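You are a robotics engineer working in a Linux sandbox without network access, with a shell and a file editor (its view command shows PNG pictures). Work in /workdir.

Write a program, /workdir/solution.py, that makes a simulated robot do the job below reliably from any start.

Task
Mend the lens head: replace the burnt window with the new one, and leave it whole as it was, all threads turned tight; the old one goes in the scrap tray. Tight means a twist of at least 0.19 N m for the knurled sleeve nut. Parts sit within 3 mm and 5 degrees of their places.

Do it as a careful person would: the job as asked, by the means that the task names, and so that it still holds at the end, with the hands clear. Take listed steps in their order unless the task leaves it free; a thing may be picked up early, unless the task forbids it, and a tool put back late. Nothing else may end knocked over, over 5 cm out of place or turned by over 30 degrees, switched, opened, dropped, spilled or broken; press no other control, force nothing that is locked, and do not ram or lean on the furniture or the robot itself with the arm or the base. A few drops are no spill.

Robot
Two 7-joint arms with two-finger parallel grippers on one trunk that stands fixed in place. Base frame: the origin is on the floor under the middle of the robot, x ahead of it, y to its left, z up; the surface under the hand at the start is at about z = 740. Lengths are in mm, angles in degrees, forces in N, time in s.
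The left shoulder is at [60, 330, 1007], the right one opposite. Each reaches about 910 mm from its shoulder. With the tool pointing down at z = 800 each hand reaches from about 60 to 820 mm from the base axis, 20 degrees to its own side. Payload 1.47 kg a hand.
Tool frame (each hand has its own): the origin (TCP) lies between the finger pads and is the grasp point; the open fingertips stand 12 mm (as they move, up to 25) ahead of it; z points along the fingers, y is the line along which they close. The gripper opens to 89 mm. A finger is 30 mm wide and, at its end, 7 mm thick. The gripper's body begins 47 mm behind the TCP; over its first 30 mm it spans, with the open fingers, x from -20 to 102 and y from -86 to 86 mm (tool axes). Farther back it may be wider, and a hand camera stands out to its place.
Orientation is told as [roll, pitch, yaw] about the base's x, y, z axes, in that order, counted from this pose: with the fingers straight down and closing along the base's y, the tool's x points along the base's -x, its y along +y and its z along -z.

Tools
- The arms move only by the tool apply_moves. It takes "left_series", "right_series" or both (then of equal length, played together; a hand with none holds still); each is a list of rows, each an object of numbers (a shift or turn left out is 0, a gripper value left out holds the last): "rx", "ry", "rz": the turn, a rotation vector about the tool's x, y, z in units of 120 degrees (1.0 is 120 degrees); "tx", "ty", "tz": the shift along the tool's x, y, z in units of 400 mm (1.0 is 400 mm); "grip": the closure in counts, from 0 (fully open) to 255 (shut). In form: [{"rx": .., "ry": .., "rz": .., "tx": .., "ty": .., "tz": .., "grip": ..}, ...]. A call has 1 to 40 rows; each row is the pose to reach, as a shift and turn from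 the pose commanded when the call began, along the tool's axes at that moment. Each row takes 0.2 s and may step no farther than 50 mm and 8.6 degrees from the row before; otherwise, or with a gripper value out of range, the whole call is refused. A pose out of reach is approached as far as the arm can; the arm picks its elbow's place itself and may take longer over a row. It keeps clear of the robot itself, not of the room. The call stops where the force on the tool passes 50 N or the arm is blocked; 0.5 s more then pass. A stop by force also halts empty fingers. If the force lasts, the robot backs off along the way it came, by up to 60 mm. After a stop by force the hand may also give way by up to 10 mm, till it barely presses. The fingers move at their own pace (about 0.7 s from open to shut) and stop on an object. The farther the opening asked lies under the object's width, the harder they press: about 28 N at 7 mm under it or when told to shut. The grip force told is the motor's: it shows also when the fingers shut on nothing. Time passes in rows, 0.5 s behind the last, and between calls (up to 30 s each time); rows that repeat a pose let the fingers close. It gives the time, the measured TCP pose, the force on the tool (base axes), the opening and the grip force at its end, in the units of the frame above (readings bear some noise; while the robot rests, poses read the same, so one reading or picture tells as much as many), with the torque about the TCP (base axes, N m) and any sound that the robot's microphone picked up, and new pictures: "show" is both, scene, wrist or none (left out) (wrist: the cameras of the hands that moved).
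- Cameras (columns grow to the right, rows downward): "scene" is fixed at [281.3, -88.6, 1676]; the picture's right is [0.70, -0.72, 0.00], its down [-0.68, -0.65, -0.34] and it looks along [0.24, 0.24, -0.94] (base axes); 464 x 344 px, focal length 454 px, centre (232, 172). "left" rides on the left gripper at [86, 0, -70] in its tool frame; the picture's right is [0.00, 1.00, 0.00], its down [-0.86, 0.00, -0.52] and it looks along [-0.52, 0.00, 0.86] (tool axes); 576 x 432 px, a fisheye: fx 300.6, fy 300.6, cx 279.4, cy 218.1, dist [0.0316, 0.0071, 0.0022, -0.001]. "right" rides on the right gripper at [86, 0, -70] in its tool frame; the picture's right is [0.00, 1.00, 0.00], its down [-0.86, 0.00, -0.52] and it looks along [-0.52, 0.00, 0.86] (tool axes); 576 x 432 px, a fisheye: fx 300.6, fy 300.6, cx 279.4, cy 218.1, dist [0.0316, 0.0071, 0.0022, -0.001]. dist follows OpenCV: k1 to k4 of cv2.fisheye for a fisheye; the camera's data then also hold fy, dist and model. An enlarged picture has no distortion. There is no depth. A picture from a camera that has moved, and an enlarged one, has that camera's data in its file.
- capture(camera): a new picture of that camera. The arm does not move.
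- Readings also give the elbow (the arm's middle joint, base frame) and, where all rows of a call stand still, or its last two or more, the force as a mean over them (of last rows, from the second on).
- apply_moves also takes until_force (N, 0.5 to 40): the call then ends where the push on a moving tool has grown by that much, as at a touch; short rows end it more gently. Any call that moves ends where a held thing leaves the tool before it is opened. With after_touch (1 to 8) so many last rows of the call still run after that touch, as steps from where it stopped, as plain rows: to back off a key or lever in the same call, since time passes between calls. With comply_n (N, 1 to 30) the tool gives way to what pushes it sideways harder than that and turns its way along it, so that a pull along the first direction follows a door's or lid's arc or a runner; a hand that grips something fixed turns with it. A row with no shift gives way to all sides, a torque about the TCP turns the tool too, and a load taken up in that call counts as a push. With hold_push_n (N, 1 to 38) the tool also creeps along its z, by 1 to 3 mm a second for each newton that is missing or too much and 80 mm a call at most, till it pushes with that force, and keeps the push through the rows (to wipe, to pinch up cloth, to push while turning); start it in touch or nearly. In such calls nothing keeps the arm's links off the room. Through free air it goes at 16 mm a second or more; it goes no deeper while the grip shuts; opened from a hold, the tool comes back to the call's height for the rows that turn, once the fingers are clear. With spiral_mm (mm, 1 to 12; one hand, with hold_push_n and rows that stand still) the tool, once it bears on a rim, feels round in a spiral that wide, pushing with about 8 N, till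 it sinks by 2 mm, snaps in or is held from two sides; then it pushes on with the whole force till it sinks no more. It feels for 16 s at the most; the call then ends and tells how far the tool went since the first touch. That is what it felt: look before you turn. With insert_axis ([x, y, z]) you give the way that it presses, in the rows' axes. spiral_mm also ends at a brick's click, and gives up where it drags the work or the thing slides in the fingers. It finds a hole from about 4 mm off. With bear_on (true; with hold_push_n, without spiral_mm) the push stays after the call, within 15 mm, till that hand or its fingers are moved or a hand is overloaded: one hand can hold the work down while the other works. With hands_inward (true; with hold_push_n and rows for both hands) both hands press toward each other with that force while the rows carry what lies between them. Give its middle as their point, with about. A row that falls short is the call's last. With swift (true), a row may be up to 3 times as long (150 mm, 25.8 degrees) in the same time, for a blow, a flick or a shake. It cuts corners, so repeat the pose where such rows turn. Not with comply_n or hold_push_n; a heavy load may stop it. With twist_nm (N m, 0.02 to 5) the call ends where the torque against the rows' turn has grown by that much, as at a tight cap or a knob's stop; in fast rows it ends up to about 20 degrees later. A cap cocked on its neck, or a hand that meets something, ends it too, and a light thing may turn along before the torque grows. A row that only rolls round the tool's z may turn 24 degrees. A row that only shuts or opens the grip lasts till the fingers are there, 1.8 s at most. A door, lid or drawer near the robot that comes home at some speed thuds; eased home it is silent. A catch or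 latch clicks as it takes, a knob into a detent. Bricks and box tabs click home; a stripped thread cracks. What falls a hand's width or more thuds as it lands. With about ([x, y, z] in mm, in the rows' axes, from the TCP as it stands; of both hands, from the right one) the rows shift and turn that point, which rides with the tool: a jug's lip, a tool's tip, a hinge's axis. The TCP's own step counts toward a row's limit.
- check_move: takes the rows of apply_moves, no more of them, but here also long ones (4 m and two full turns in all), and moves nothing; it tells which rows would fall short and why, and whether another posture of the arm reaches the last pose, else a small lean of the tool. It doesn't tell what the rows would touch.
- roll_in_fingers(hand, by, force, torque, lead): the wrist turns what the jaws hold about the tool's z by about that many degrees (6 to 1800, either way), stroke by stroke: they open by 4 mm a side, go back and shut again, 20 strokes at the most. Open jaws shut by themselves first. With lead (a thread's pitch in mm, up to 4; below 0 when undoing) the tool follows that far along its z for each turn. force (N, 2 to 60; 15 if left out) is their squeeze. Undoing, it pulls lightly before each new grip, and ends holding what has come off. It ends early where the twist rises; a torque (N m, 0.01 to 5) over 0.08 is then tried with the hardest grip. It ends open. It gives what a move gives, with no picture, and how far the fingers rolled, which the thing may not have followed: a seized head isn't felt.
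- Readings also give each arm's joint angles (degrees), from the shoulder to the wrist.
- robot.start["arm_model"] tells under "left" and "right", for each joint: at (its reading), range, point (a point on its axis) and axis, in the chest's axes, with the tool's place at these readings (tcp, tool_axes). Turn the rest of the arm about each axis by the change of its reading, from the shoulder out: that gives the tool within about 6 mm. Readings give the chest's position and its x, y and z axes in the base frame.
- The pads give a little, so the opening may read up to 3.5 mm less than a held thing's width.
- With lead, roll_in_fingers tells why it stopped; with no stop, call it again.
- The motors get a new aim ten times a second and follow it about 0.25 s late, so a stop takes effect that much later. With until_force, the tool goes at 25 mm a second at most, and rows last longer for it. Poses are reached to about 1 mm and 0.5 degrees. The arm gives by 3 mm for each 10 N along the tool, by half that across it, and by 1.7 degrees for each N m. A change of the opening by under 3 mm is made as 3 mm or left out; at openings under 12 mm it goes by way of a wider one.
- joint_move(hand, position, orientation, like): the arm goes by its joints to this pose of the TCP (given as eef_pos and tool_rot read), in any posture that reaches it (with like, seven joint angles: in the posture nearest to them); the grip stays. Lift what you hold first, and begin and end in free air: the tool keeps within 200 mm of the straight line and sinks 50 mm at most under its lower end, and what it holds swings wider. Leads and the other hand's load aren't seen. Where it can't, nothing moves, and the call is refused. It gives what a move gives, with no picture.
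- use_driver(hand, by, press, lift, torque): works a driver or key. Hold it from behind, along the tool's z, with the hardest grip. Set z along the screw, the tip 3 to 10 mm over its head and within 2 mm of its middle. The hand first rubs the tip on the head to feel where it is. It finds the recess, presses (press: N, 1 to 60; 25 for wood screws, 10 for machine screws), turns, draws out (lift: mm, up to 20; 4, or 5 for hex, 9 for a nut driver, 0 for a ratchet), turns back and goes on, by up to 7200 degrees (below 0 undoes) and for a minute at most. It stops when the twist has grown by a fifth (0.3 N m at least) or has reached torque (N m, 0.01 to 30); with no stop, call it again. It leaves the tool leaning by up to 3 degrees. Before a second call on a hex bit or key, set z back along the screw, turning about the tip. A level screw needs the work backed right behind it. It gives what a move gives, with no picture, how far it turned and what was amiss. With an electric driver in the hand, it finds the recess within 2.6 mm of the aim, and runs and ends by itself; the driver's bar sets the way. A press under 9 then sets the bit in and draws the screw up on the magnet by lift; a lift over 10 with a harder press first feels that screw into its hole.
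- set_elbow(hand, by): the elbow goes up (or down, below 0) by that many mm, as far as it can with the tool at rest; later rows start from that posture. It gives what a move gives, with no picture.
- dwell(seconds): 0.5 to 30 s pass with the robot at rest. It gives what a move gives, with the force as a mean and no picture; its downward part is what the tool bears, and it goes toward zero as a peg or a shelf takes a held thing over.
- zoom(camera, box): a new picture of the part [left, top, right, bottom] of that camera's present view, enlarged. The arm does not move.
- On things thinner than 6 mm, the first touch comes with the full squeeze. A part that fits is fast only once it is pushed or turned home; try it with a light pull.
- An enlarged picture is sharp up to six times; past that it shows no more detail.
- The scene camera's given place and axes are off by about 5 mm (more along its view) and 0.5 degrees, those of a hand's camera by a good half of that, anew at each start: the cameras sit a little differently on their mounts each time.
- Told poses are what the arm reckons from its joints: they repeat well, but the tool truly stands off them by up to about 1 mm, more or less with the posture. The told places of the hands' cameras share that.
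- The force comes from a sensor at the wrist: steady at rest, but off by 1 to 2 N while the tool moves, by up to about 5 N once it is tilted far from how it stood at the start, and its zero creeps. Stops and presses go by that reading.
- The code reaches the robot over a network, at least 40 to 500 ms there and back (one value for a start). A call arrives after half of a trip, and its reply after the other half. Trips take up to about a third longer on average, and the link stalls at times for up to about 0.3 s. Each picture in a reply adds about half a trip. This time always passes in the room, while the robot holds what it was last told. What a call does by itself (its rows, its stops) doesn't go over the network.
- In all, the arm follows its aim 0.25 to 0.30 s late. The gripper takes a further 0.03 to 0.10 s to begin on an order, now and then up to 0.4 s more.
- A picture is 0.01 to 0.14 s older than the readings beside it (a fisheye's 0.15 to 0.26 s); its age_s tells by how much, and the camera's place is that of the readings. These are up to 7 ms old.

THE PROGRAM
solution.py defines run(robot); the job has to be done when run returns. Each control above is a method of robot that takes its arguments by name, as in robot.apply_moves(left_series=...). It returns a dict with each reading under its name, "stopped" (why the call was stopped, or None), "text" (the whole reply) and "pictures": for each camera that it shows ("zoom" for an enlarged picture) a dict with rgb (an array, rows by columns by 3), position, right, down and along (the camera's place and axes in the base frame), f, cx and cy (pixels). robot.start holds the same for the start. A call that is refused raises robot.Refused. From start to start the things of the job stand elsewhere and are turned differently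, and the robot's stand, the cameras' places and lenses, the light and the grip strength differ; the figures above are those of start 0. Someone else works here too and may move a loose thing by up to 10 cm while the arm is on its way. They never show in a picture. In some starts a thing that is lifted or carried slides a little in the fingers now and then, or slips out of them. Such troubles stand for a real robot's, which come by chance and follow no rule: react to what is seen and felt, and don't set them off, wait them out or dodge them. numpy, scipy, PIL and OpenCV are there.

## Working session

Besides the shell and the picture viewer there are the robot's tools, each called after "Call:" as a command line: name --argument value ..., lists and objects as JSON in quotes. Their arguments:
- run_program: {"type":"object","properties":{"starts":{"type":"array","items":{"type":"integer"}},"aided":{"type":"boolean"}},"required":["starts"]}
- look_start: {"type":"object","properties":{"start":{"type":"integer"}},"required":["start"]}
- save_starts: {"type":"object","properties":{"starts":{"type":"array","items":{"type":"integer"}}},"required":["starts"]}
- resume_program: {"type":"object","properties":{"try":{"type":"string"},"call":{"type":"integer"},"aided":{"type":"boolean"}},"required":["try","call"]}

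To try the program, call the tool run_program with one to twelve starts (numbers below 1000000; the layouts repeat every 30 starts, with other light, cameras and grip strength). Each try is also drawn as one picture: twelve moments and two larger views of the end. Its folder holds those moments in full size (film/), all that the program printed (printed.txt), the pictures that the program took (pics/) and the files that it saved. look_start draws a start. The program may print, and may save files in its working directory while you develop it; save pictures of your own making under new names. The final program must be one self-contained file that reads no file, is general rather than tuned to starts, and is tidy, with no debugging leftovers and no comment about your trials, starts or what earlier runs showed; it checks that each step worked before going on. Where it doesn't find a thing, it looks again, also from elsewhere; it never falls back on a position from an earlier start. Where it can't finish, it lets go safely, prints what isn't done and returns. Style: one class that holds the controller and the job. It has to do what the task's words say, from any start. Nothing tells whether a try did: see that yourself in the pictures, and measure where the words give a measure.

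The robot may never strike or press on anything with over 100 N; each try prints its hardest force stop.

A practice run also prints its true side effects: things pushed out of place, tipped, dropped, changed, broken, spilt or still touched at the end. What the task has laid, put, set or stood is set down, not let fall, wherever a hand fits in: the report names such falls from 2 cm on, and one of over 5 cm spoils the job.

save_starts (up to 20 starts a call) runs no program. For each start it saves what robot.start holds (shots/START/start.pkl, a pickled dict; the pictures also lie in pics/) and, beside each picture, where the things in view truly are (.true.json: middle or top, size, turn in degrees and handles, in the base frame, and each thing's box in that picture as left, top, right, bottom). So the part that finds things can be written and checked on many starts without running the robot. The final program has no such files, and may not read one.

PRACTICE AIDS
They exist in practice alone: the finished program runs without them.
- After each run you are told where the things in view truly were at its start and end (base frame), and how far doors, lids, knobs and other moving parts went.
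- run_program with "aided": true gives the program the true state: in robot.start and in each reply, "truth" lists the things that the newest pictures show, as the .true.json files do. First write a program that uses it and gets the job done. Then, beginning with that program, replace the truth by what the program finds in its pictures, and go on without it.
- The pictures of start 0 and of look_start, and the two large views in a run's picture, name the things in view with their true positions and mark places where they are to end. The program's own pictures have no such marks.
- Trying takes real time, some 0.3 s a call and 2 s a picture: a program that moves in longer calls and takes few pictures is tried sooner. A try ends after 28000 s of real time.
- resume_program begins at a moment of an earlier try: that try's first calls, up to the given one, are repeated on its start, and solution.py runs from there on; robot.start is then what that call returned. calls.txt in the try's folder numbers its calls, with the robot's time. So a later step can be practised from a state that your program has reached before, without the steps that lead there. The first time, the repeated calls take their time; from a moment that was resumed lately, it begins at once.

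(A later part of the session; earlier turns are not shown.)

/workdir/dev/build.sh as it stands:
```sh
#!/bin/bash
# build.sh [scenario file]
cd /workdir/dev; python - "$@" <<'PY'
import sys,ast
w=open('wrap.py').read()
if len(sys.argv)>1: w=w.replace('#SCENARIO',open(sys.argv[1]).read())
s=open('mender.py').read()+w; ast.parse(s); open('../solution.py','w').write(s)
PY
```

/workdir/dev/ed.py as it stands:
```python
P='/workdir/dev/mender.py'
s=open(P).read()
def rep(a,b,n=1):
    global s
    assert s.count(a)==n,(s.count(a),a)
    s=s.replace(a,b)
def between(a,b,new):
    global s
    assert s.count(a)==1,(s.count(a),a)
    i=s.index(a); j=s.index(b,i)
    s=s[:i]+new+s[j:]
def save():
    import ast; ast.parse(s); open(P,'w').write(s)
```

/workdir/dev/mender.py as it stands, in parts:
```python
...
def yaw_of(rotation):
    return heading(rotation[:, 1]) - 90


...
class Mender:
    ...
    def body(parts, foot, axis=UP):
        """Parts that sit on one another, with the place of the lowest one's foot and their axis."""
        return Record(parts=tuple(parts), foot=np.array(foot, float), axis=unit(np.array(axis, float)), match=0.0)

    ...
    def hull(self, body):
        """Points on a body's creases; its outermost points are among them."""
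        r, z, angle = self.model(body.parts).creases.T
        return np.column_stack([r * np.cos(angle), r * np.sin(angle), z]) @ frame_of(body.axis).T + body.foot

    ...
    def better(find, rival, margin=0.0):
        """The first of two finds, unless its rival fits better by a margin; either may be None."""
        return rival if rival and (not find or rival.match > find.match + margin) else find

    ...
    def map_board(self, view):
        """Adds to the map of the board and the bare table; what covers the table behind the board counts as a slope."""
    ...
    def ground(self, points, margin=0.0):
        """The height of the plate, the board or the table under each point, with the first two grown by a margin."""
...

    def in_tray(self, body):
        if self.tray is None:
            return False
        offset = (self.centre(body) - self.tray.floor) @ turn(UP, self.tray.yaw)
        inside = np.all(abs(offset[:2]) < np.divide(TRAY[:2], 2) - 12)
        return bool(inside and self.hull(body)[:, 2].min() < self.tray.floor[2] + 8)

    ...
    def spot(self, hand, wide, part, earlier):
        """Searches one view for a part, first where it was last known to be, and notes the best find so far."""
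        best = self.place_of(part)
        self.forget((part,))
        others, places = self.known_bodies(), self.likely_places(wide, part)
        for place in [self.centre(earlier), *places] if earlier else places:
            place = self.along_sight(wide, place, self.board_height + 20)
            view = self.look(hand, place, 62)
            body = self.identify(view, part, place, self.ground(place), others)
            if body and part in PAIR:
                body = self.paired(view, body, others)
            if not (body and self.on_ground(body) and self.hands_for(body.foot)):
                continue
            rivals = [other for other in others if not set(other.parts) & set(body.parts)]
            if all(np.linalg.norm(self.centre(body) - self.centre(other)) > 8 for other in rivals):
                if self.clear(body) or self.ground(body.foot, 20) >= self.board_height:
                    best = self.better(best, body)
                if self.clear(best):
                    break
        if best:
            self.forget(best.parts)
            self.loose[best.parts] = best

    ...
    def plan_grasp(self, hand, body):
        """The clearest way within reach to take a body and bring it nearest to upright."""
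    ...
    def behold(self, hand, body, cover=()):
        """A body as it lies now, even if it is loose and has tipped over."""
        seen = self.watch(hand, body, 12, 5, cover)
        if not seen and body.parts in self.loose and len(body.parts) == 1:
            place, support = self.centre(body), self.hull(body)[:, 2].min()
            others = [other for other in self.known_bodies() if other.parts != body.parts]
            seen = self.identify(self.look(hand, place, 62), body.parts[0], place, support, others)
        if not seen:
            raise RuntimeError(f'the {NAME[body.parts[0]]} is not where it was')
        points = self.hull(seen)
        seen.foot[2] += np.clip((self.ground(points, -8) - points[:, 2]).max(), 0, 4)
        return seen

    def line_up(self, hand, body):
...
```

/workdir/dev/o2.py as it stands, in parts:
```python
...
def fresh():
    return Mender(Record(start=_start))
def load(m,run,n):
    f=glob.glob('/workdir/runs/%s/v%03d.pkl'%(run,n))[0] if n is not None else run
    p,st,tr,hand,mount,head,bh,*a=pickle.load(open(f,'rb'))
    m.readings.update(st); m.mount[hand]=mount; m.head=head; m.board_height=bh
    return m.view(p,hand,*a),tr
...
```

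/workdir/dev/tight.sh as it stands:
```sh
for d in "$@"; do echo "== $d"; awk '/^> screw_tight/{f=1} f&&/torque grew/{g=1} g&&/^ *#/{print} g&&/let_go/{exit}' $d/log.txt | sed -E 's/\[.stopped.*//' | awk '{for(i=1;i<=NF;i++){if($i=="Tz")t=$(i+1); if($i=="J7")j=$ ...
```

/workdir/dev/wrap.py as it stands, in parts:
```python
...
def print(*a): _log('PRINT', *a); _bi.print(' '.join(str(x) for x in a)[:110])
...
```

```bash
cd /workdir; cp dev/mender.py dev/mender_v12.py; sh dev/build.sh 2>&1 || bash dev/build.sh; cat dev/wrap.py; cat dev/scen9.py
```

```text
# ======================= dev harness (not part of the final program) =======================
import pickle as _pk, time as _tm, traceback as _tb, builtins as _bi
from PIL import Image as _Im
np.set_printoptions(precision=1, suppress=True, linewidth=220)
_TN = {'burnt': 'burnt window', 'new': 'new window', 'ring': 'air ring', 'nozzle': 'copper nozzle', 'nut': 'knurled sleeve nut', 'body': 'lens head'}
_L = open('log.txt', 'w'); _S = Record(truth={}, prev={}, n=0, depth=0, m=None, calls=0)
def _log(*a): _bi.print('  ' * _S.depth + ' '.join(str(x) for x in a), file=_L); _L.flush()
def print(*a): _log('PRINT', *a); _bi.print(' '.join(str(x) for x in a)[:110])
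def _fmt(v):
    if isinstance(v, Record) and hasattr(v, 'parts'):
        s = '<%s %s tilt %.1f hd %.0f m %.2f' % ('+'.join(v.parts), v.foot, angle_between(v.axis, UP), heading(v.axis), v.match)
        t = _S.truth.get(_TN.get(v.parts[0]))
        if t and v.match and 'foot_top_z' in t:
            c = _S.m.centre(_S.m.body(v.parts[:1], v.foot, v.axis)); e = c - t['centre']
            e[2] = v.foot[2] - t['foot_top_z'][0] if (t.get('tilt') or 0) < 3 else e[2]
            s += ' err %s truetilt %s' % (e, t.get('tilt'))
        return s + '>'
    if isinstance(v, Record) and hasattr(v, 'picture'): return 'view%d' % getattr(v, 'n', -1)
    if isinstance(v, Record) and hasattr(v, 'final_pitch'): return 'grasp(yaw %.0f pitch %.0f->%.0f end %s depth %d open %.0f cost %.0f)' % (wrap(yaw_of(v.rotation)), np.degrees(np.arctan2(v.rotation[2, 0], -v.rotation[2, 2])), v.final_pitch, v.endwise, v.depth, v.opening, v.cost)
    if isinstance(v, np.ndarray) and v.shape == (3, 3): return 'R(yaw %.0f pitch %.1f)' % (wrap(yaw_of(v)), np.degrees(np.arctan2(v[2, 0], -v[2, 2])))
    if isinstance(v, (list, tuple)): return '(' + ', '.join(_fmt(x) for x in v[:5]) + (' ..' if len(v) > 5 else '') + ')'
    if isinstance(v, float): return '%.1f' % v
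    return str(v)
def _note_truth(r):
    ch = []
    for t in r.get('truth') or []:
        if 'centre' not in t or any(a in t['name'] for a in ('shirt',)): continue
        n = t['name']; _S.truth[n] = t; v = (np.array(t['centre']), t.get('tilt') or 0)
        if n in _S.prev and (abs(v[0] - _S.prev[n][0]).max() > 1.5 or abs(v[1] - _S.prev[n][1]) > 1.5):
            ch.append('%s %s t%s' % (n.split()[-1] if 'window' not in n else n.split()[0], v[0].astype(int), v[1])); _S.prev[n] = v
        _S.prev.setdefault(n, v)
    return '; '.join(ch)
class Dev(Mender):
    def call(self, control, **a):
        _S.calls += 1
        try: r = super().call(control, **a)
        except self.robot.Refused as e: _log('REFUSED', control, e); raise
        ch = _note_truth(r)
        if control == 'apply_moves':
            h = 'left' if 'left_series' in a else 'right'; s = self.readings; rows = a[h + '_series']
            ex = [l[:300 if "spiral_mm" in a else 90] for l in r['text'].split('\n') if not l.startswith(('time_s', 'left_', 'right_', 'chest')) and 'joints allow' not in l]
            _log('#%d %.1f' % (_S.calls, s['time_s']), h[0], len(rows), 'g%s' % rows[0]['grip'] if 'grip' in rows[0] else '', s[h + '_eef_pos'], s[h + '_tool_rot'], 'F', s[h + '_ft_force'], 'Tz', s[h + '_ft_torque'][2], 'gap', s[h + '_finger_gap'], 'J7', s[h + '_joint angles'][6], 'el', int(s[h + '_elbow'][2]), ex or '', ch)
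        elif control in ('joint_move', 'set_elbow'): _log('#%d' % _S.calls, control, a, r[a['hand'] + '_joint angles'], ch)
        elif ch: _log('truth:', ch)
        return r
    def reaches(self, *a):
        _S.calls += 1; return super().reaches(*a)
    def view(self, picture, hand, *a):
        v = super().view(picture, hand, *a); _S.n += 1; v.n = _S.n
        if SAVE: _pk.dump((picture, {k: x for k, x in self.readings.items() if k.startswith(('left', 'right', 'time'))}, dict(_S.truth), hand, self.mount[hand].copy(), self.head, self.board_height, *a), open('v%03d.pkl' % _S.n, 'wb'))
        return v
    def recognise(self, view, guesses, reach, depth, lean=0.0, cover=(), least=GOOD_MATCH):
        body = self.best_fit(view, guesses, reach, depth, lean, cover); col = self.right_colours(view, body, cover)
        _log('recognise', _fmt(view), _fmt(body), 'colour', col, 'least %.2f' % least)
        return body if body.match > least and col else None
def _trace(name, brief=False):
    f = getattr(Dev, name)
    def g(self, *a, **k):
        if not brief: _log('>', name, _fmt(a))
        _S.depth += 1; t0 = _tm.process_time()
        try: r = f(self, *a, **k)
        finally: _S.depth -= 1
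        if r is not None or brief: _log('<', name, _fmt(a) if brief else '', '=', _fmt(r), 'cpu %.1f' % (_tm.process_time() - t0))
        if name == 'calibrate': _log('mount', self.mount, 'head', self.head, 'true', _S.truth.get('lens head', {}).get('centre'))
        if name in ('inspect', 'take_stock'): _log('stack', self.stack, 'askew', self.askew, 'head', self.head, 'loose', _fmt(list(self.loose.values())), 'plate', self.plate)
        if name == 'map_tray': _log('tray', self.tray, _S.truth.get('scrap tray', {}).get('centre'))
        if name == 'check_load': _log('load', self.load.foot, np.degrees(self.load.axis[:2]))
        return r
    setattr(Dev, name, g)
for _n in 'make_room find_head calibrate feel_height inspect survey spot take_stock behold check_load line_up close_in draw_off pick set_down let_go park put_by unscrew screw_tight scrap fit_on lower_onto_head empty_hand retire finish identify'.split(): _trace(_n)
for _n in 'circle_head uppermost sweep plan_grasp free_place likely_places map_tray reaches'.split(): _trace(_n, True)
SAVE = True
def hooks(m): pass
#SCENARIO
def run(robot):
    _note_truth(robot.start); m = _S.m = Dev(robot); hooks(m)
    try: m.run()
    except Exception: _log(_tb.format_exc()); _bi.print('CRASH', _tb.format_exc()[-400:])
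    _log('END', m.readings['time_s'], 'cpu', _tm.process_time(), {k: (v['centre'], v.get('tilt'), v.get('yaw')) for k, v in _S.truth.items()})
import os, re
def hooks(m):
    """The new window is left over the board's edges or on the table, several times; only its recovery is run."""
    n = int(re.search(r'start(\d+)', os.getcwd())[1]); rng = np.random.default_rng(n)
    st = Record(k=0)
    def next_step():
        body = m.place_of('new')
        if not body: raise RuntimeError('the new window is not to be found')
        if body.axis[2] < 0.98:
            m.put_by(body); return True
        if st.k == 4: return False
        hand = m.make_room(body); m.pick(hand, body)
        head = np.array(_S.truth['teal kit board']['centre'], float) + (35, 0, 6)
        kind = (n + st.k) % 4; st.k += 1
        over = rng.uniform(1.5, 12) if rng.random() < 0.75 else rng.uniform(24, 40)
        if kind in (0, 1): place = head + (82.5 + over, -rng.uniform(110, 290), 0)
        elif kind == 2: place = head + (-152.5 - min(over, 24), rng.uniform(-280, 20), 0)
        else: place = head + (rng.uniform(-120, 30), -320 - over, 0)
        place[0] -= max(apart(place, SHOULDER['right']) - 660, 0)
        _log('STAGE', kind, over, place); m.troubles.clear()
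        rotation = attitude(0); pos = m.resting(hand, place, rotation)
        m.travel(hand, pos + UP * 25, rotation); m.move(hand, pos - UP * (12 if over > 23 else -0.5), pace=2, until_force=3)
        m.let_go(hand); m.call('dwell', seconds=1)
        raise RuntimeError('staged %d' % st.k)
    m.next_step = next_step
```

Call:
run_program --starts '[57,58,80,81,82,83,84,85,86,87,88,89]' --aided true

```text
start 57: the program ran to its end; ended at 338 s after 226 calls; force stops 0; side effects: none; picture: runs/049_start57/film.png
truly, at the start (base frame, mm): new window middle [499.0, -195.0, 761.0], turned -72.0 degrees; copper nozzle middle [417.0, -20.0, 868.0], turned -90.0 degrees; knurled sleeve nut middle [417.0, -20.0, 840.0], turned -90.0 degrees; scrap tray top [427.0, 225.0, 756.0], turned -90.0 degrees; lens head middle [417.0, -20.0, 791.0], turned -90.0 degrees; scrap tray middle [427.0, 225.0, 766.0], turned -90.0 degrees; teal kit board middle [382.0, -20.0, 746.0], turned -90.0 degrees; lens head leaflet middle [656.0, 21.0, 873.0], turned -94.0 degrees
truly, at the end (base frame, mm): air ring middle [417.0, -20.0, 847.0], turned -90.0 degrees; copper nozzle middle [417.0, -20.0, 868.0], turned -90.0 degrees; knurled sleeve nut middle [417.0, -20.0, 840.0], turned -67.0 degrees; burnt window middle [428.0, 224.0, 765.0], turned -88.0 degrees; scrap tray top [427.0, 225.0, 756.0], turned -90.0 degrees; scrap tray middle [427.0, 225.0, 766.0], turned -90.0 degrees; blue t-shirt middle [593.0, -521.0, 786.0], its own corners (two of the hem, then the upper outer ends) [[636.0, -423.0, 742.0], [618.0, -455.0, 741.0], [554.0, -424.0, 771.0], [568.0, -425.0, 744.0]], the middle of its top edge [572.0, -579.0, 819.0], 12% lying open
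The lens head is mended.

start 58: the program ran to its end; ended at 388 s after 233 calls; force stops 0; side effects: none; picture: runs/049_start58/film.png
truly, at the start (base frame, mm): new window middle [470.0, -138.0, 761.0], turned 79.0 degrees; copper nozzle middle [567.0, -70.0, 868.0], turned -90.0 degrees; knurled sleeve nut middle [567.0, -70.0, 840.0], turned -90.0 degrees; scrap tray top [577.0, 175.0, 756.0], turned -90.0 degrees; lens head middle [567.0, -70.0, 791.0], turned -90.0 degrees; teal kit board middle [532.0, -70.0, 746.0], turned -90.0 degrees; scrap tray middle [577.0, 175.0, 766.0], turned -90.0 degrees
truly, at the end (base frame, mm): copper nozzle middle [566.0, -69.0, 868.0], turned -79.0 degrees; knurled sleeve nut middle [567.0, -70.0, 840.0], turned -33.0 degrees; burnt window middle [577.0, 173.0, 765.0], turned -90.0 degrees; scrap tray top [577.0, 175.0, 756.0], turned -90.0 degrees; scrap tray middle [577.0, 175.0, 766.0], turned -90.0 degrees
The lens head is mended.

start 80: the program ran to its end; ended at 409 s after 236 calls; force stops 0; side effects: none; picture: runs/049_start80/film.png
truly, at the start (base frame, mm): new window middle [440.0, -355.0, 761.0], turned -38.0 degrees; copper nozzle middle [417.0, -70.0, 868.0], turned -90.0 degrees; knurled sleeve nut middle [417.0, -70.0, 840.0], turned -90.0 degrees; scrap tray top [427.0, 175.0, 756.0], turned -90.0 degrees; lens head middle [417.0, -70.0, 791.0], turned -90.0 degrees; scrap tray middle [427.0, 175.0, 766.0], turned -90.0 degrees; teal kit board middle [382.0, -70.0, 746.0], turned -90.0 degrees; lens head leaflet middle [669.0, -129.0, 873.0], turned -94.0 degrees
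truly, at the end (base frame, mm): copper nozzle middle [417.0, -70.0, 868.0], turned -110.0 degrees; knurled sleeve nut middle [417.0, -70.0, 840.0], turned -70.0 degrees; burnt window middle [428.0, 174.0, 765.0], turned -90.0 degrees; scrap tray top [427.0, 175.0, 756.0], turned -90.0 degrees; scrap tray middle [427.0, 175.0, 766.0], turned -90.0 degrees; lens head middle [417.0, -70.0, 791.0], turned -90.0 degrees; blue t-shirt middle [594.0, -571.0, 786.0], its own corners (two of the hem, then the upper outer ends) [[636.0, -473.0, 742.0], [618.0, -505.0, 741.0], [554.0, -474.0, 771.0], [568.0, -475.0, 744.0]], the middle of its top edge [572.0, -629.0, 819.0], 12% lying open; teal kit board middle [382.0, -70.0, 746.0], turned -90.0 degrees
The lens head is mended.

start 81: the program ran to its end; ended at 388 s after 245 calls; force stops 0; side effects: none; picture: runs/049_start81/film.png
truly, at the start (base frame, mm): new window middle [575.0, -183.0, 761.0], turned -26.0 degrees; copper nozzle middle [517.0, -20.0, 868.0], turned -90.0 degrees; knurled sleeve nut middle [517.0, -20.0, 840.0], turned -90.0 degrees; scrap tray top [527.0, 225.0, 756.0], turned -90.0 degrees; scrap tray middle [527.0, 225.0, 766.0], turned -90.0 degrees; lens head middle [517.0, -20.0, 791.0], turned -90.0 degrees; teal kit board middle [482.0, -20.0, 746.0], turned -90.0 degrees
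truly, at the end (base frame, mm): copper nozzle middle [516.0, -21.0, 868.0], turned -109.0 degrees; knurled sleeve nut middle [516.0, -20.0, 840.0], turned -87.0 degrees; burnt window middle [528.0, 224.0, 765.0], turned -90.0 degrees; scrap tray top [527.0, 225.0, 756.0], turned -90.0 degrees; scrap tray middle [527.0, 225.0, 766.0], turned -90.0 degrees
Taking stock again: the sleeve nut is not where it was
The lens head is mended.

start 82: the program ran to its end; ended at 385 s after 229 calls; force stops 0; side effects: none; picture: runs/049_start82/film.png
truly, at the start (base frame, mm): new window middle [432.0, -322.0, 761.0], turned 65.0 degrees; copper nozzle middle [417.0, -20.0, 868.0], turned -90.0 degrees; knurled sleeve nut middle [417.0, -20.0, 840.0], turned -90.0 degrees; scrap tray top [427.0, 225.0, 756.0], turned -90.0 degrees; lens head middle [417.0, -20.0, 791.0], turned -90.0 degrees; scrap tray middle [427.0, 225.0, 766.0], turned -90.0 degrees; teal kit board middle [382.0, -20.0, 746.0], turned -90.0 degrees; lens head leaflet middle [681.0, -10.0, 873.0], turned -89.0 degrees
truly, at the end (base frame, mm): copper nozzle middle [417.0, -20.0, 868.0], turned -90.0 degrees; knurled sleeve nut middle [417.0, -20.0, 840.0], turned -69.0 degrees; burnt window middle [429.0, 224.0, 765.0], turned -90.0 degrees; scrap tray top [427.0, 225.0, 756.0], turned -90.0 degrees; scrap tray middle [427.0, 225.0, 766.0], turned -90.0 degrees; blue t-shirt middle [593.0, -521.0, 786.0], its own corners (two of the hem, then the upper outer ends) [[636.0, -423.0, 742.0], [617.0, -455.0, 741.0], [553.0, -424.0, 771.0], [567.0, -425.0, 744.0]], the middle of its top edge [572.0, -580.0, 819.0], 12% lying open
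The lens head is mended.

start 83: the program ran to its end; ended at 366 s after 246 calls; force stops 0; side effects: none; picture: runs/049_start83/film.png
truly, at the start (base frame, mm): new window middle [362.0, -178.0, 761.0], turned -137.0 degrees; copper nozzle middle [417.0, -20.0, 868.0], turned -90.0 degrees; knurled sleeve nut middle [417.0, -20.0, 840.0], turned -90.0 degrees; scrap tray top [427.0, 225.0, 756.0], turned -90.0 degrees; lens head middle [417.0, -20.0, 791.0], turned -90.0 degrees; teal kit board middle [382.0, -20.0, 746.0], turned -90.0 degrees; scrap tray middle [427.0, 225.0, 766.0], turned -90.0 degrees; lens head leaflet middle [720.0, 17.0, 873.0], turned -81.0 degrees
truly, at the end (base frame, mm): air ring middle [417.0, -20.0, 847.0], turned -108.0 degrees; copper nozzle middle [417.0, -20.0, 868.0], turned -108.0 degrees; knurled sleeve nut middle [417.0, -20.0, 840.0], turned -68.0 degrees; burnt window middle [428.0, 223.0, 765.0], turned -89.0 degrees; scrap tray top [427.0, 225.0, 756.0], turned -90.0 degrees; scrap tray middle [427.0, 225.0, 766.0], turned -90.0 degrees; blue t-shirt middle [593.0, -521.0, 786.0], its own corners (two of the hem, then the upper outer ends) [[636.0, -423.0, 742.0], [618.0, -455.0, 741.0], [554.0, -424.0, 771.0], [568.0, -425.0, 744.0]], the middle of its top edge [572.0, -579.0, 819.0], 12% lying open
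The lens head is mended.

start 84: the program ran to its end; ended at 363 s after 246 calls; force stops 0; side effects: none; picture: runs/049_start84/film.png
truly, at the start (base frame, mm): new window middle [336.0, -146.0, 761.0], turned -147.0 degrees; copper nozzle middle [417.0, -20.0, 868.0], turned -90.0 degrees; knurled sleeve nut middle [417.0, -20.0, 840.0], turned -90.0 degrees; scrap tray top [427.0, 225.0, 756.0], turned -90.0 degrees; scrap tray middle [427.0, 225.0, 766.0], turned -90.0 degrees; lens head middle [417.0, -20.0, 791.0], turned -90.0 degrees; teal kit board middle [382.0, -20.0, 746.0], turned -90.0 degrees; lens head leaflet middle [689.0, 20.0, 873.0], turned -101.0 degrees
truly, at the end (base frame, mm): air ring middle [417.0, -20.0, 847.0], turned -100.0 degrees; copper nozzle middle [417.0, -20.0, 868.0], turned -100.0 degrees; knurled sleeve nut middle [417.0, -20.0, 840.0], turned -69.0 degrees; burnt window middle [428.0, 224.0, 765.0], turned -91.0 degrees; scrap tray top [427.0, 225.0, 756.0], turned -90.0 degrees; scrap tray middle [427.0, 225.0, 766.0], turned -90.0 degrees; blue t-shirt middle [593.0, -521.0, 786.0], its own corners (two of the hem, then the upper outer ends) [[636.0, -423.0, 742.0], [617.0, -455.0, 741.0], [553.0, -424.0, 771.0], [567.0, -425.0, 744.0]], the middle of its top edge [572.0, -580.0, 819.0], 12% lying open
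The lens head is mended.

start 85: the program ran to its end; ended at 472 s after 271 calls; force stops 0; side effects: none; picture: runs/049_start85/film.png
truly, at the start (base frame, mm): new window middle [405.0, -131.0, 761.0], turned 65.0 degrees; copper nozzle middle [467.0, -20.0, 868.0], turned -90.0 degrees; knurled sleeve nut middle [467.0, -20.0, 840.0], turned -90.0 degrees; scrap tray top [477.0, 225.0, 756.0], turned -90.0 degrees; scrap tray middle [477.0, 225.0, 766.0], turned -90.0 degrees; lens head middle [467.0, -20.0, 791.0], turned -90.0 degrees; teal kit board middle [432.0, -20.0, 746.0], turned -90.0 degrees; lens head leaflet middle [722.0, -25.0, 873.0], turned -98.0 degrees
truly, at the end (base frame, mm): air ring middle [468.0, -20.0, 847.0], turned -90.0 degrees; copper nozzle middle [468.0, -20.0, 868.0], turned -90.0 degrees; knurled sleeve nut middle [467.0, -20.0, 840.0], turned -51.0 degrees; burnt window middle [471.0, 229.0, 765.0], turned -84.0 degrees; scrap tray top [477.0, 225.0, 756.0], turned -90.0 degrees; scrap tray middle [477.0, 225.0, 766.0], turned -90.0 degrees; blue t-shirt middle [643.0, -521.0, 786.0], its own corners (two of the hem, then the upper outer ends) [[686.0, -423.0, 742.0], [668.0, -455.0, 741.0], [604.0, -424.0, 771.0], [618.0, -425.0, 744.0]], the middle of its top edge [622.0, -579.0, 819.0], 12% lying open
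Taking stock again: the right hand was stopped: stopped in row 8 (right hand): the held thing left the tool; t
The lens head is mended.

start 86: the program ran to its end; ended at 368 s after 229 calls; force stops 0; side effects: none; picture: runs/049_start86/film.png
truly, at the start (base frame, mm): new window middle [545.0, -426.0, 761.0], turned -164.0 degrees; copper nozzle middle [517.0, -120.0, 868.0], turned -90.0 degrees; knurled sleeve nut middle [517.0, -120.0, 840.0], turned -90.0 degrees; scrap tray top [527.0, 125.0, 756.0], turned -90.0 degrees; scrap tray middle [527.0, 125.0, 766.0], turned -90.0 degrees; lens head middle [517.0, -120.0, 791.0], turned -90.0 degrees; teal kit board middle [482.0, -120.0, 746.0], turned -90.0 degrees; lens head leaflet middle [759.0, -182.0, 873.0], turned -92.0 degrees
truly, at the end (base frame, mm): air ring middle [518.0, -120.0, 847.0], turned -108.0 degrees; copper nozzle middle [518.0, -120.0, 868.0], turned -109.0 degrees; knurled sleeve nut middle [517.0, -120.0, 840.0], turned -38.0 degrees; burnt window middle [528.0, 123.0, 765.0], turned -88.0 degrees; scrap tray top [527.0, 125.0, 756.0], turned -90.0 degrees; lens head middle [517.0, -120.0, 791.0], turned -90.0 degrees; teal kit board middle [482.0, -120.0, 746.0], turned -90.0 degrees; scrap tray middle [527.0, 125.0, 766.0], turned -90.0 degrees
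The lens head is mended.

start 87: the program ran to its end; ended at 421 s after 274 calls; force stops 0; side effects: none; picture: runs/049_start87/film.png
truly, at the start (base frame, mm): new window middle [499.0, -195.0, 761.0], turned -72.0 degrees; copper nozzle middle [417.0, -20.0, 868.0], turned -90.0 degrees; knurled sleeve nut middle [417.0, -20.0, 840.0], turned -90.0 degrees; scrap tray top [427.0, 225.0, 756.0], turned -90.0 degrees; scrap tray middle [427.0, 225.0, 766.0], turned -90.0 degrees; lens head middle [417.0, -20.0, 791.0], turned -90.0 degrees; teal kit board middle [382.0, -20.0, 746.0], turned -90.0 degrees; lens head leaflet middle [656.0, 21.0, 873.0], turned -94.0 degrees
truly, at the end (base frame, mm): air ring middle [417.0, -19.0, 847.0], turned -90.0 degrees; copper nozzle middle [417.0, -19.0, 868.0], turned -90.0 degrees; knurled sleeve nut middle [417.0, -20.0, 840.0], turned -91.0 degrees; burnt window middle [427.0, 224.0, 765.0], turned -90.0 degrees; scrap tray top [427.0, 225.0, 756.0], turned -90.0 degrees; scrap tray middle [427.0, 225.0, 766.0], turned -90.0 degrees; blue t-shirt middle [593.0, -521.0, 786.0], its own corners (two of the hem, then the upper outer ends) [[636.0, -423.0, 742.0], [618.0, -455.0, 741.0], [554.0, -424.0, 771.0], [568.0, -425.0, 744.0]], the middle of its top edge [572.0, -579.0, 819.0], 12% lying open
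Taking stock again: no hand found a way to take the new window where it lay
The lens head is mended.

start 88: the program ran to its end; ended at 403 s after 230 calls; force stops 0; side effects: none; picture: runs/049_start88/film.png
truly, at the start (base frame, mm): new window middle [470.0, -138.0, 761.0], turned 79.0 degrees; copper nozzle middle [567.0, -70.0, 868.0], turned -90.0 degrees; knurled sleeve nut middle [567.0, -70.0, 840.0], turned -90.0 degrees; scrap tray top [577.0, 175.0, 756.0], turned -90.0 degrees; lens head middle [567.0, -70.0, 791.0], turned -90.0 degrees; scrap tray middle [577.0, 175.0, 766.0], turned -90.0 degrees; teal kit board middle [532.0, -70.0, 746.0], turned -90.0 degrees
truly, at the end (base frame, mm): copper nozzle middle [567.0, -70.0, 868.0], turned -91.0 degrees; knurled sleeve nut middle [567.0, -70.0, 840.0], turned -37.0 degrees; burnt window middle [578.0, 173.0, 765.0], turned -100.0 degrees; scrap tray top [577.0, 175.0, 756.0], turned -90.0 degrees; scrap tray middle [577.0, 175.0, 766.0], turned -90.0 degrees
The lens head is mended.

start 89: the program ran to its end; ended at 408 s after 228 calls; force stops 0; side effects: none; picture: runs/049_start89/film.png
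truly, at the start (base frame, mm): new window middle [464.0, -340.0, 761.0], turned 32.0 degrees; copper nozzle middle [417.0, -70.0, 868.0], turned -90.0 degrees; knurled sleeve nut middle [417.0, -70.0, 840.0], turned -90.0 degrees; scrap tray top [427.0, 175.0, 756.0], turned -90.0 degrees; scrap tray middle [427.0, 175.0, 766.0], turned -90.0 degrees; lens head middle [417.0, -70.0, 791.0], turned -90.0 degrees; teal kit board middle [382.0, -70.0, 746.0], turned -90.0 degrees; lens head leaflet middle [667.0, -60.0, 873.0], turned -77.0 degrees
truly, at the end (base frame, mm): copper nozzle middle [418.0, -70.0, 868.0], turned -109.0 degrees; knurled sleeve nut middle [417.0, -70.0, 840.0], turned -72.0 degrees; burnt window middle [427.0, 173.0, 765.0], turned -91.0 degrees; scrap tray top [427.0, 175.0, 756.0], turned -90.0 degrees; scrap tray middle [427.0, 175.0, 766.0], turned -90.0 degrees; blue t-shirt middle [594.0, -571.0, 786.0], its own corners (two of the hem, then the upper outer ends) [[636.0, -473.0, 742.0], [618.0, -505.0, 741.0], [554.0, -474.0, 771.0], [568.0, -475.0, 744.0]], the middle of its top edge [572.0, -629.0, 819.0], 12% lying open; lens head middle [417.0, -70.0, 791.0], turned -90.0 degrees; teal kit board middle [382.0, -70.0, 746.0], turned -90.0 degrees
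The lens head is mended.
```

```bash
cd /workdir; grep -n "plan_grasp\|PRINT\|> make_room\|> fit_on\|> put_by\|> scrap\|free_place\|truth:" runs/049_start87/log.txt | cut -c1-220; echo; grep -n "PRINT\|> scrap\|> put_by\|left the tool\|^stack\|  stack" runs/049_start85/log.txt | cut -c1-260; sh dev/tight.sh runs/049_start*
```

```text
50:    < plan_grasp (right, <nut [417.9 -19.4 814. ] tilt 0.4 hd -111 m 0.88 err [ 0.8  0.4 -1. ] truetilt 0>) = grasp(yaw -30 pitch 0->0 end False depth 12 open 70 cost 6) cpu 0.3
89:    < free_place (right, 0) = ([309.  -24.  751.8], R(yaw -30 pitch 0.0)) cpu 0.1
106:> put_by (<ring+nozzle [417.7 -19.4 837.8] tilt 0.0 hd 0 m 0.00>)
107:  > make_room (<ring+nozzle [417.7 -19.4 837.8] tilt 0.0 hd 0 m 0.00>)
109:    < plan_grasp (right, <ring+nozzle [417.7 -19.4 837.8] tilt 0.0 hd 0 m 0.00>) = grasp(yaw -30 pitch 0->0 end False depth 12 open 57 cost 6) cpu 0.3
111:    < plan_grasp (right, <ring+nozzle [417.7 -19.4 837.8] tilt 0.0 hd 0 m 0.00>) = grasp(yaw -30 pitch 0->0 end False depth 12 open 57 cost 6) cpu 0.2
116:      < plan_grasp (right, <ring+nozzle [417.7 -19.4 837.8] tilt 0.0 hd 0 m 0.00>) = grasp(yaw -30 pitch 0->0 end False depth 12 open 57 cost 6) cpu 0.2
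137:    < free_place (right, 0) = ([309.   75.  751.8], R(yaw -30 pitch 0.0)) cpu 0.1
154:> scrap ()
170:      < plan_grasp (left, <burnt [417.7 -19.4 824.8] tilt 0.0 hd 0 m 0.00>) = grasp(yaw 55 pitch 0->0 end False depth 12 open 57 cost 7) cpu 0.2
209:> fit_on (new)
210:  > make_room (<new [ 499.8 -193.1  749.2] tilt 0.4 hd -73 m 0.89 err [ 0.8  1.9 -2.8] truetilt 0>)
211:    < plan_grasp (right, <new [ 499.8 -193.1  749.2] tilt 0.4 hd -73 m 0.89 err [ 0.8  1.9 -2.8] truetilt 0>) = None cpu 1.3
212:    < plan_grasp (left, <new [ 499.8 -193.1  749.2] tilt 0.4 hd -73 m 0.89 err [ 0.8  1.9 -2.8] truetilt 0>) = None cpu 1.4
222:PRINT Taking stock again: no hand found a way to take the new window where it lay
269:> fit_on (new)
270:  > put_by (<new [ 500.  -193.2  749.9] tilt 35.8 hd -1 m 0.80 err [-0.4  2.7 -1.4] truetilt 36>)
271:    > make_room (<new [ 500.  -193.2  749.9] tilt 35.8 hd -1 m 0.80 err [-0.4  2.7 -1.4] truetilt 36>)
273:      < plan_grasp (right, <new [ 500.  -193.2  749.9] tilt 35.8 hd -1 m 0.80 err [-0.4  2.7 -1.4] truetilt 36>) = grasp(yaw -1 pitch 0->-25 end False depth 12 open 57 cost 26) cpu 0.6
278:        < plan_grasp (right, <new [ 500.  -193.2  749.9] tilt 35.8 hd -1 m 0.80 err [-0.4  2.7 -1.4] truetilt 36>) = grasp(yaw -1 pitch 0->-25 end False depth 12 open 57 cost 26) cpu 0.7
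299:      < free_place (right, -25) = ([ 309.  -114.   751.8], R(yaw 120 pitch -25.0)) cpu 0.1
318:> fit_on (new)
319:  > make_room (<new [ 309.3 -115.8  752. ] tilt 0.5 hd 25 m 0.87 err [2.4 1.2 0. ] truetilt 0>)
321:    < plan_grasp (right, <new [ 309.3 -115.8  752. ] tilt 0.5 hd 25 m 0.87 err [2.4 1.2 0. ] truetilt 0>) = grasp(yaw -60 pitch 0->0 end False depth 12 open 57 cost 4) cpu 0.7
323:    < plan_grasp (right, <new [ 309.3 -115.8  752. ] tilt 0.5 hd 25 m 0.87 err [2.4 1.2 0. ] truetilt 0>) = grasp(yaw -60 pitch 0->0 end False depth 12 open 57 cost 4) cpu 0.8
328:      < plan_grasp (right, <new [ 309.3 -115.8  752. ] tilt 0.5 hd 25 m 0.87 err [2.4 1.2 0. ] truetilt 0>) = grasp(yaw -60 pitch 0->0 end False depth 12 open 57 cost 4) cpu 0.7
376:> fit_on (ring)
377:  > make_room (<ring+nozzle [309.3  79.5 751.8] tilt 0.5 hd -91 m 0.96 err [ 0.3  2.4 -0.2] truetilt 0>)
379:    < plan_grasp (right, <ring+nozzle [309.3  79.5 751.8] tilt 0.5 hd -91 m 0.96 err [ 0.3  2.4 -0.2] truetilt 0>) = grasp(yaw -60 pitch 0->0 end False depth 12 open 57 cost 4) cpu 0.6
381:    < plan_grasp (right, <ring+nozzle [309.3  79.5 751.8] tilt 0.5 hd -91 m 0.96 err [ 0.3  2.4 -0.2] truetilt 0>) = grasp(yaw -60 pitch 0->0 end False depth 12 open 57 cost 4) cpu 0.6
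386:      < plan_grasp (right, <ring+nozzle [309.3  79.5 751.8] tilt 0.5 hd -91 m 0.96 err [ 0.3  2.4 -0.2] truetilt 0>) = grasp(yaw -60 pitch 0->0 end False depth 12 open 57 cost 4) cpu 0.6
429:> fit_on (nut)
430:  > make_room (<nut [309.8 -21.7 752.1] tilt 0.5 hd 138 m 0.91 err [0.7 2.4 0.1] truetilt 0>)
432:    < plan_grasp (right, <nut [309.8 -21.7 752.1] tilt 0.5 hd 138 m 0.91 err [0.7 2.4 0.1] truetilt 0>) = grasp(yaw -40 pitch 0->0 end False depth 12 open 70 cost 5) cpu 0.5
437:      < plan_grasp (right, <nut [309.8 -21.7 752.1] tilt 0.5 hd 138 m 0.91 err [0.7 2.4 0.1] truetilt 0>) = grasp(yaw -40 pitch 0->0 end False depth 12 open 70 cost 5) cpu 0.5
480:    < plan_grasp (right, <nut [417.3 -17.9 820.8] tilt 0.3 hd -115 m 0.89 err [ 0.2  2.  -0.2] truetilt 0>) = grasp(yaw -60 pitch 0->0 end False depth 12 open 70 cost 6) cpu 0.3
533:  PRINT The lens head is mended.

38:  stack ('body', 'neck', 'burnt', 'ring', 'nozzle', 'nut') askew None head [467.3 -18.5 751.7] loose () plate 90
48:stack ('body', 'neck', 'burnt', 'ring', 'nozzle', 'nut') askew None head [467.3 -18.5 751.7] loose (<new [ 405.1 -129.4  752.3] tilt 0.3 hd 80 m 0.83 err [0.1 1.7 0.3] truetilt 0>) plate 90
97:    #60 108.6 r 8  [354.6, -15.1, 826.7] [-0.1, 0.1, -30.3] F [0.1, -0.2, -0.1] Tz 0.01 gap 0.0 J7 -108.3 el 1292 ['stopped in row 8 (right hand): the held thing left the tool; the commanded pose is now the'] nut [355 -14 777] t0
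98:PRINT Taking stock again: the right hand was stopped: stopped in row 8 (right hand): the held thing left the tool; the commanded pose is now the measured one
119:  stack ('body', 'neck', 'burnt', 'ring', 'nozzle') askew None head [467.4 -18.8 751.7] loose (<new [ 405.1 -129.4  752.3] tilt 0.3 hd 80 m 0.83 err [0.1 1.7 0.3] truetilt 0>) plate 90
227:stack ('body', 'neck', 'burnt', 'ring', 'nozzle') askew None head [467.4 -18.8 751.7] loose (<new [ 405.3 -129.6  751.6] tilt 0.2 hd 74 m 0.87 err [ 0.3  1.4 -0.4] truetilt 0>, <nut [355.9 -12.9 751.4] tilt 0.1 hd 171 m 0.89 err [ 0.8  1.1 -0.6] truetilt 0
228:> put_by (<ring+nozzle [467.4 -18.8 837.7] tilt 0.0 hd 0 m 0.00>)
278:> scrap ()
389:  stack ('body', 'neck', 'new') askew None head [467.7 -18.5 752.3] loose (<nut [355.9 -12.9 751.4] tilt 0.1 hd 171 m 0.89 err [ 0.8  1.1 -0.6] truetilt 0>, <ring+nozzle [363.3  84.5 751.7] tilt 0.2 hd -59 m 0.87 err [ 1.3  1.5 -0.3] truetilt 0>, <burnt [4
439:  stack ('body', 'neck', 'new', 'ring', 'nozzle') askew None head [467.9 -18.4 752. ] loose (<nut [355.9 -12.9 751.4] tilt 0.1 hd 171 m 0.89 err [ 0.8  1.1 -0.6] truetilt 0>, <burnt [470.8 228.7 755.7] tilt 0.1 hd 44 m 0.91 err [-0.2  0.7 -0.3] truetilt 0>
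487:  stack ('body', 'neck', 'new', 'ring', 'nozzle', 'nut') askew None head [467.9 -18.6 751.1] loose (<burnt [470.8 228.7 755.7] tilt 0.1 hd 44 m 0.91 err [-0.2  0.7 -0.3] truetilt 0>) plate 90
539:  stack ('body', 'neck', 'new', 'ring', 'nozzle', 'nut') askew None head [467.9 -18.4 751.1] loose (<burnt [470.8 228.7 755.7] tilt 0.1 hd 44 m 0.91 err [-0.2 -0.3 -0.3] truetilt 0>) plate 90
546:  PRINT The lens head is mended.
== runs/049_start57
-0.2@75.4 0.2@76.5 0.23@78.6 0.25@80.4 0.28@82.1 0.29@84.0 
== runs/049_start58
-0.2@77.5 0.22@78.5 0.23@80.5 0.26@82.1 0.27@84.0 0.32@86.1 
== runs/049_start80
-0.19@80.8 0.21@81.9 0.23@84.3 0.25@86.2 0.27@88.0 0.27@90.2 0.32@92.1 
== runs/049_start81
-0.17@78.7 0.28@79.7 0.2@81.6 0.31@83.2 
== runs/049_start82
-0.19@73.5 0.21@74.6 0.23@76.5 0.25@78.3 0.28@80.3 0.3@82.3 
== runs/049_start83
-0.12@89.6 0.15@90.8 0.15@92.5 0.21@94.5 0.19@96.0 0.24@97.7 0.28@99.5 0.29@101.3 0.31@102.8 
== runs/049_start84
-0.21@76.7 0.22@77.9 0.23@79.5 0.27@81.5 0.27@83.5 0.21@85.6 0.11@88.0 0.07@90.1 0.2@91.5 0.32@93.4 
== runs/049_start85
-0.22@83.2 0.22@84.2 0.21@86.2 0.26@87.9 0.28@90.0 0.31@91.6 
== runs/049_start86
-0.15@82.8 0.06@84.5 0.04@86.3 0.21@87.9 0.23@89.9 0.25@91.4 0.27@93.7 0.31@95.4 
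== runs/049_start87
-0.24@73.1 0.32@74.1 
== runs/049_start88
-0.09@76.9 0.25@78.3 0.29@80.3 
== runs/049_start89
-0.23@83.2 0.22@83.9 0.23@86.0 0.28@87.9 0.28@89.9 0.29@92.1 0.33@93.9 
```

```bash
cd /workdir; sed -n '30,49p;209,224p' runs/049_start87/log.txt | cut -c1-260; cat dev/o2.py; ls runs/049_start87 | head -30
```

```text
    #19 27.6 r 10  [418.8, -18.7, 930.5] [0.1, 0.1, -29.9] F [-0.1, 0.3, -0.3] Tz 0.0 gap 38.1 J7 -112.4 el 1296  
    #20 28.5 r 2  [418.6, -18.2, 947.4] [0.1, 0.1, -30.0] F [-0.3, 0.2, -0.3] Tz 0.0 gap 38.1 J7 -111.1 el 1298  
    recognise view6 <body [418.8 -20.  747.9] tilt 0.0 hd -151 m 0.87 err [ 1.8 -0.  -4.1] truetilt 0> colour True least 0.58
      recognise view6 <nut [417.9 -19.4 814. ] tilt 0.4 hd -111 m 0.88 err [ 0.8  0.4 -1. ] truetilt 0> colour True least 0.58
      recognise view6 <nut [417.9 -19.4 814. ] tilt 0.5 hd -110 m 0.89 err [ 0.8  0.5 -1. ] truetilt 0> colour True least 0.58
    < uppermost (view6) = <nut [417.9 -19.4 814. ] tilt 0.4 hd -111 m 0.88 err [ 0.8  0.4 -1. ] truetilt 0> cpu 0.7
  stack ('body', 'neck', 'burnt', 'ring', 'nozzle', 'nut') askew None head [417.7 -19.4 751.8] loose () plate 90
  > survey ((new))
    #22 31.0 r 5  [407.4, -19.4, 1021.7] [-0.3, 0.2, 0.0] F [-0.3, 0.1, -0.1] Tz 0.01 gap 38.1 J7 -136.5 el 1302  
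    < map_tray (view7) = True cpu 0.3
    tray namespace(floor=array([427.5, 226.5, 755.8]), yaw=np.float64(90.0)) [427.0, 225.0, 766.0]
    > spot (right, view7, new, None)
      < likely_places (view7, new) = ([ 504.  -189.   751.8], [ 492.  -222.   751.8], [381.  -69.  751.8], [384.   36.  751.8], [ 549.  -171.   751.8] ..) cpu 0.3
      > identify (view8, new, [ 493.3 -179.1  771.8], 751.8, (<body+neck+burnt+ring+nozzle+nut [417.7 -19.4 751.8] tilt 0.0 hd 0 m 0.00>))
        recognise view8 <new [ 499.8 -193.1  749.2] tilt 0.4 hd -73 m 0.89 err [ 0.8  1.9 -2.8] truetilt 0> colour True least 0.58
      < identify  = <new [ 499.8 -193.1  749.2] tilt 0.4 hd -73 m 0.89 err [ 0.8  1.9 -2.8] truetilt 0> cpu 0.3
stack ('body', 'neck', 'burnt', 'ring', 'nozzle', 'nut') askew None head [417.7 -19.4 751.8] loose (<new [ 499.8 -193.1  749.2] tilt 0.4 hd -73 m 0.89 err [ 0.8  1.9 -2.8] truetilt 0>) plate 90
> unscrew ()
  > line_up (right, <nut [417.9 -19.4 814. ] tilt 0.4 hd -111 m 0.88 err [ 0.8  0.4 -1. ] truetilt 0>)
      < reaches (right, [417.8 -19.6 852.1], R(yaw -30 pitch 0.0)) = True cpu 0.0
> fit_on (new)
  > make_room (<new [ 499.8 -193.1  749.2] tilt 0.4 hd -73 m 0.89 err [ 0.8  1.9 -2.8] truetilt 0>)
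    < plan_grasp (right, <new [ 499.8 -193.1  749.2] tilt 0.4 hd -73 m 0.89 err [ 0.8  1.9 -2.8] truetilt 0>) = None cpu 1.3
    < plan_grasp (left, <new [ 499.8 -193.1  749.2] tilt 0.4 hd -73 m 0.89 err [ 0.8  1.9 -2.8] truetilt 0>) = None cpu 1.4
    > retire (left)
      #121 179.9 l 2  [426.5, 223.3, 878.0] [-0.1, -0.1, 54.8] F [0.1, 0.5, -0.2] Tz 0.0 gap 55.9 J7 -107.6 el 1305  
      #122 182.1 l 8  [329.6, 379.7, 1062.0] [0.1, 0.3, 50.4] F [0.3, 0.9, 0.0] Tz 0.0 gap 55.9 J7 -126.8 el 1257  
    #123 184.6 r 9  [499.9, -193.7, 877.5] [-0.1, 0.1, -29.8] F [-0.2, 0.0, 0.1] Tz -0.01 gap 56.4 J7 -138.6 el 1292  
    #124 185.8 r 3  [499.9, -193.7, 817.3] [0.1, 0.0, -30.4] F [0.0, 0.0, 0.0] Tz 0.0 gap 56.4 J7 -145.1 el 1278  
    #125 187.0 r 1 g226 [500.5, -192.9, 817.5] [0.1, 0.0, -30.4] F [0.0, 0.2, 0.0] Tz -0.01 gap 9.2 J7 -145.1 el 1278  
    #126 190.2 r 17  [500.0, -193.3, 795.8] [0.1, 0.0, -30.4] F [-0.6, 0.0, 0.8] Tz 0.0 gap 9.2 J7 -148.3 el 1270 ['stopped in row 13 (right hand): the force on the tool changed by as much as was asked; the'] 
    #127 194.6 r 19  [470.2, -210.5, 797.5] [0.3, -0.1, -30.4] F [0.5, 0.0, 4.7] Tz -0.01 gap 9.2 J7 -145.8 el 1284  new [ 492 -200  771] t32
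    #128 196.1 r 5  [469.0, -211.2, 835.8] [0.1, 0.1, -30.4] F [-0.2, 0.1, 0.0] Tz -0.01 gap 9.2 J7 -138.4 el 1295  new [ 506 -196  759] t36
PRINT Taking stock again: no hand found a way to take the new window where it lay
> empty_hand ()
  #130 199.7 r 7  [468.9, -210.2, 951.9] [0.3, -0.1, -30.2] F [0.0, 0.3, 0.0] Tz -0.01 gap 9.2 J7 -125.7 el 1300  
"""offline helpers for dev/mender.py on saved views"""
import sys; sys.path.insert(0,'/workdir/dev')
import pickle, glob, time, numpy as np, cv2
from mender import *
np.set_printoptions(precision=1, suppress=True, linewidth=200)
TN={'burnt':'burnt window','new':'new window','ring':'air ring','nozzle':'copper nozzle','nut':'knurled sleeve nut','body':'lens head'}
_start=pickle.load(open('/workdir/shots/1/start.pkl','rb'))
def fresh():
    return Mender(Record(start=_start))
def load(m,run,n):
    f=glob.glob('/workdir/runs/%s/v%03d.pkl'%(run,n))[0] if n is not None else run
    p,st,tr,hand,mount,head,bh,*a=pickle.load(open(f,'rb'))
    m.readings.update(st); m.mount[hand]=mount; m.head=head; m.board_height=bh
    return m.view(p,hand,*a),tr
def old(m,f):
    p,st,tr=pickle.load(open(f,'rb')); h='left' if '_left' in f else 'right'
    m.readings.update(st)
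    return m.view(p,h),tr
def tfoot(tr,part):
    if part=='neck': return tfoot(tr,'body')+[0,0,57.5]
    t=tr[TN[part]]; return np.array(t['centre'][:2]+[t['foot_top_z'][0]],float)
def draw(m,v,bodies=(),cover=()):
    im=(255*(v.picture['rgb']/255.)**0.7).astype(np.uint8)
    for b in bodies:
        P,T=m.contour(v,b,cover)
        for u,w in m.project(v,P): cv2.circle(im,(int(u*16),int(w*16)),14,(0,255,0),-1,cv2.LINE_AA,4)
    return im
def mont(ims,cols,out,scale=1):
    h=max(i.shape[0] for i in ims); w=max(i.shape[1] for i in ims)
    ims=[np.pad(i,((0,h-i.shape[0]),(0,w-i.shape[1]),(0,0))) for i in ims]; ims+=[ims[0]*0]*(-len(ims)%cols)
    im=np.vstack([np.hstack(ims[i:i+cols]) for i in range(0,len(ims),cols)])[...,::-1]
    cv2.imwrite(out,cv2.resize(im,None,fx=scale,fy=scale,interpolation=cv2.INTER_AREA))
calls.txt
film
film.png
log.txt
pics
printed.txt
solution.py
v001.pkl
v002.pkl
v003.pkl
v004.pkl
v005.pkl
v006.pkl
v007.pkl
v008.pkl
v009.pkl
v010.pkl
v011.pkl
v012.pkl
v013.pkl
v014.pkl
v015.pkl
v016.pkl
v017.pkl
v018.pkl
v019.pkl
v020.pkl
v021.pkl
v022.pkl
v023.pkl
```

```bash
cd /workdir/dev; cat > t30.py <<'EOF'
from o2 import *
m=fresh()
m.reaches=lambda *a: True
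v,tr=load(m,'049_start87',1); m.board_height=752.; m.map_board(v)
v,tr=load(m,'049_start87',7); m.map_board(v); m.plate=90
for z in 748,749.2,749.6,750,751,751.8:
    b=m.body(('new',),[499.8,-193.1,z]); m.loose={('new',):b}
    g=m.plan_grasp('right',b); print(z, g and (round(yaw_of(g.rotation)), g.depth, round(g.cost,1)))
EOF
python t30.py; cd ..; grep -h "< identify" runs/04[3-9]_*/log.txt | grep -o "<[a-z+]* \[[^]]*\] tilt 0\.[0-9] .* err \[[^]]*\] truetilt 0>" | sed 's/.*err \[//; s/\].*//' | awk '{print $3}' | sort -n | awk '{a[NR]=$1} END{print NR, a[1],a[2],a[3],a[4],a[5],a[6],a[7],a[8],"med",a[int(NR/2)],a[NR-5],a[NR-4],a[NR-3],a[NR-2],a[NR-1],a[NR]}'; grep -l "no hand found" runs/04[3-9]_*/printed.txt
```

```text
748 None
749.2 None
749.6 (-30, 12, np.float64(4.0))
750 (-30, 12, np.float64(4.0))
751 (-30, 12, np.float64(4.0))
751.8 (-30, 12, np.float64(4.0))
156 -2.9 -2.8 -2.7 -2.7 -2.7 -2.6 -2.5 -2.2 med -0.5 0.7 0.8 1. 1.1 1.7 2.
runs/049_start87/printed.txt
```

```bash
cd /workdir/dev; python - <<'EOF'
from ed import *
rep('''    def in_tray(self, body):''','''    def grounded(self, body, most):
        """Raises a body that seems to sink into the ground, by so many mm at the most."""
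        points = self.hull(body)
        body.foot[2] += np.clip((self.ground(points, -8) - points[:, 2]).max(), 0, most)
        return body

    def in_tray(self, body):''')
rep('''        points = self.hull(seen)
        seen.foot[2] += np.clip((self.ground(points, -8) - points[:, 2]).max(), 0, 4)
        return seen
''','''        return self.grounded(seen, 4)
''')
rep('''                    best = self.better(best, body)
''','''                    best = self.better(best, self.grounded(body, 8))
''')
save()
EOF
diff mender.py mender_v12.py; cd ..; cat runs/049_start81/log.txt | grep -n "PRINT" 
```

```text
586,591d585
<     def grounded(self, body, most):
<         """Raises a body that seems to sink into the ground, by so many mm at the most."""
<         points = self.hull(body)
<         body.foot[2] += np.clip((self.ground(points, -8) - points[:, 2]).max(), 0, most)
<         return body
< 
939c933
<                     best = self.better(best, self.grounded(body, 8))
---
>                     best = self.better(best, body)
1053c1047,1049
<         return self.grounded(seen, 4)
---
>         points = self.hull(seen)
>         seen.foot[2] += np.clip((self.ground(points, -8) - points[:, 2]).max(), 0, 4)
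>         return seen
336:PRINT Taking stock again: the sleeve nut is not where it was
470:  PRINT The lens head is mended.
```

```bash
cd /workdir; cp dev/mender.py dev/mender_v13.py; bash dev/build.sh scen9.py
```

```text
(no output)
```

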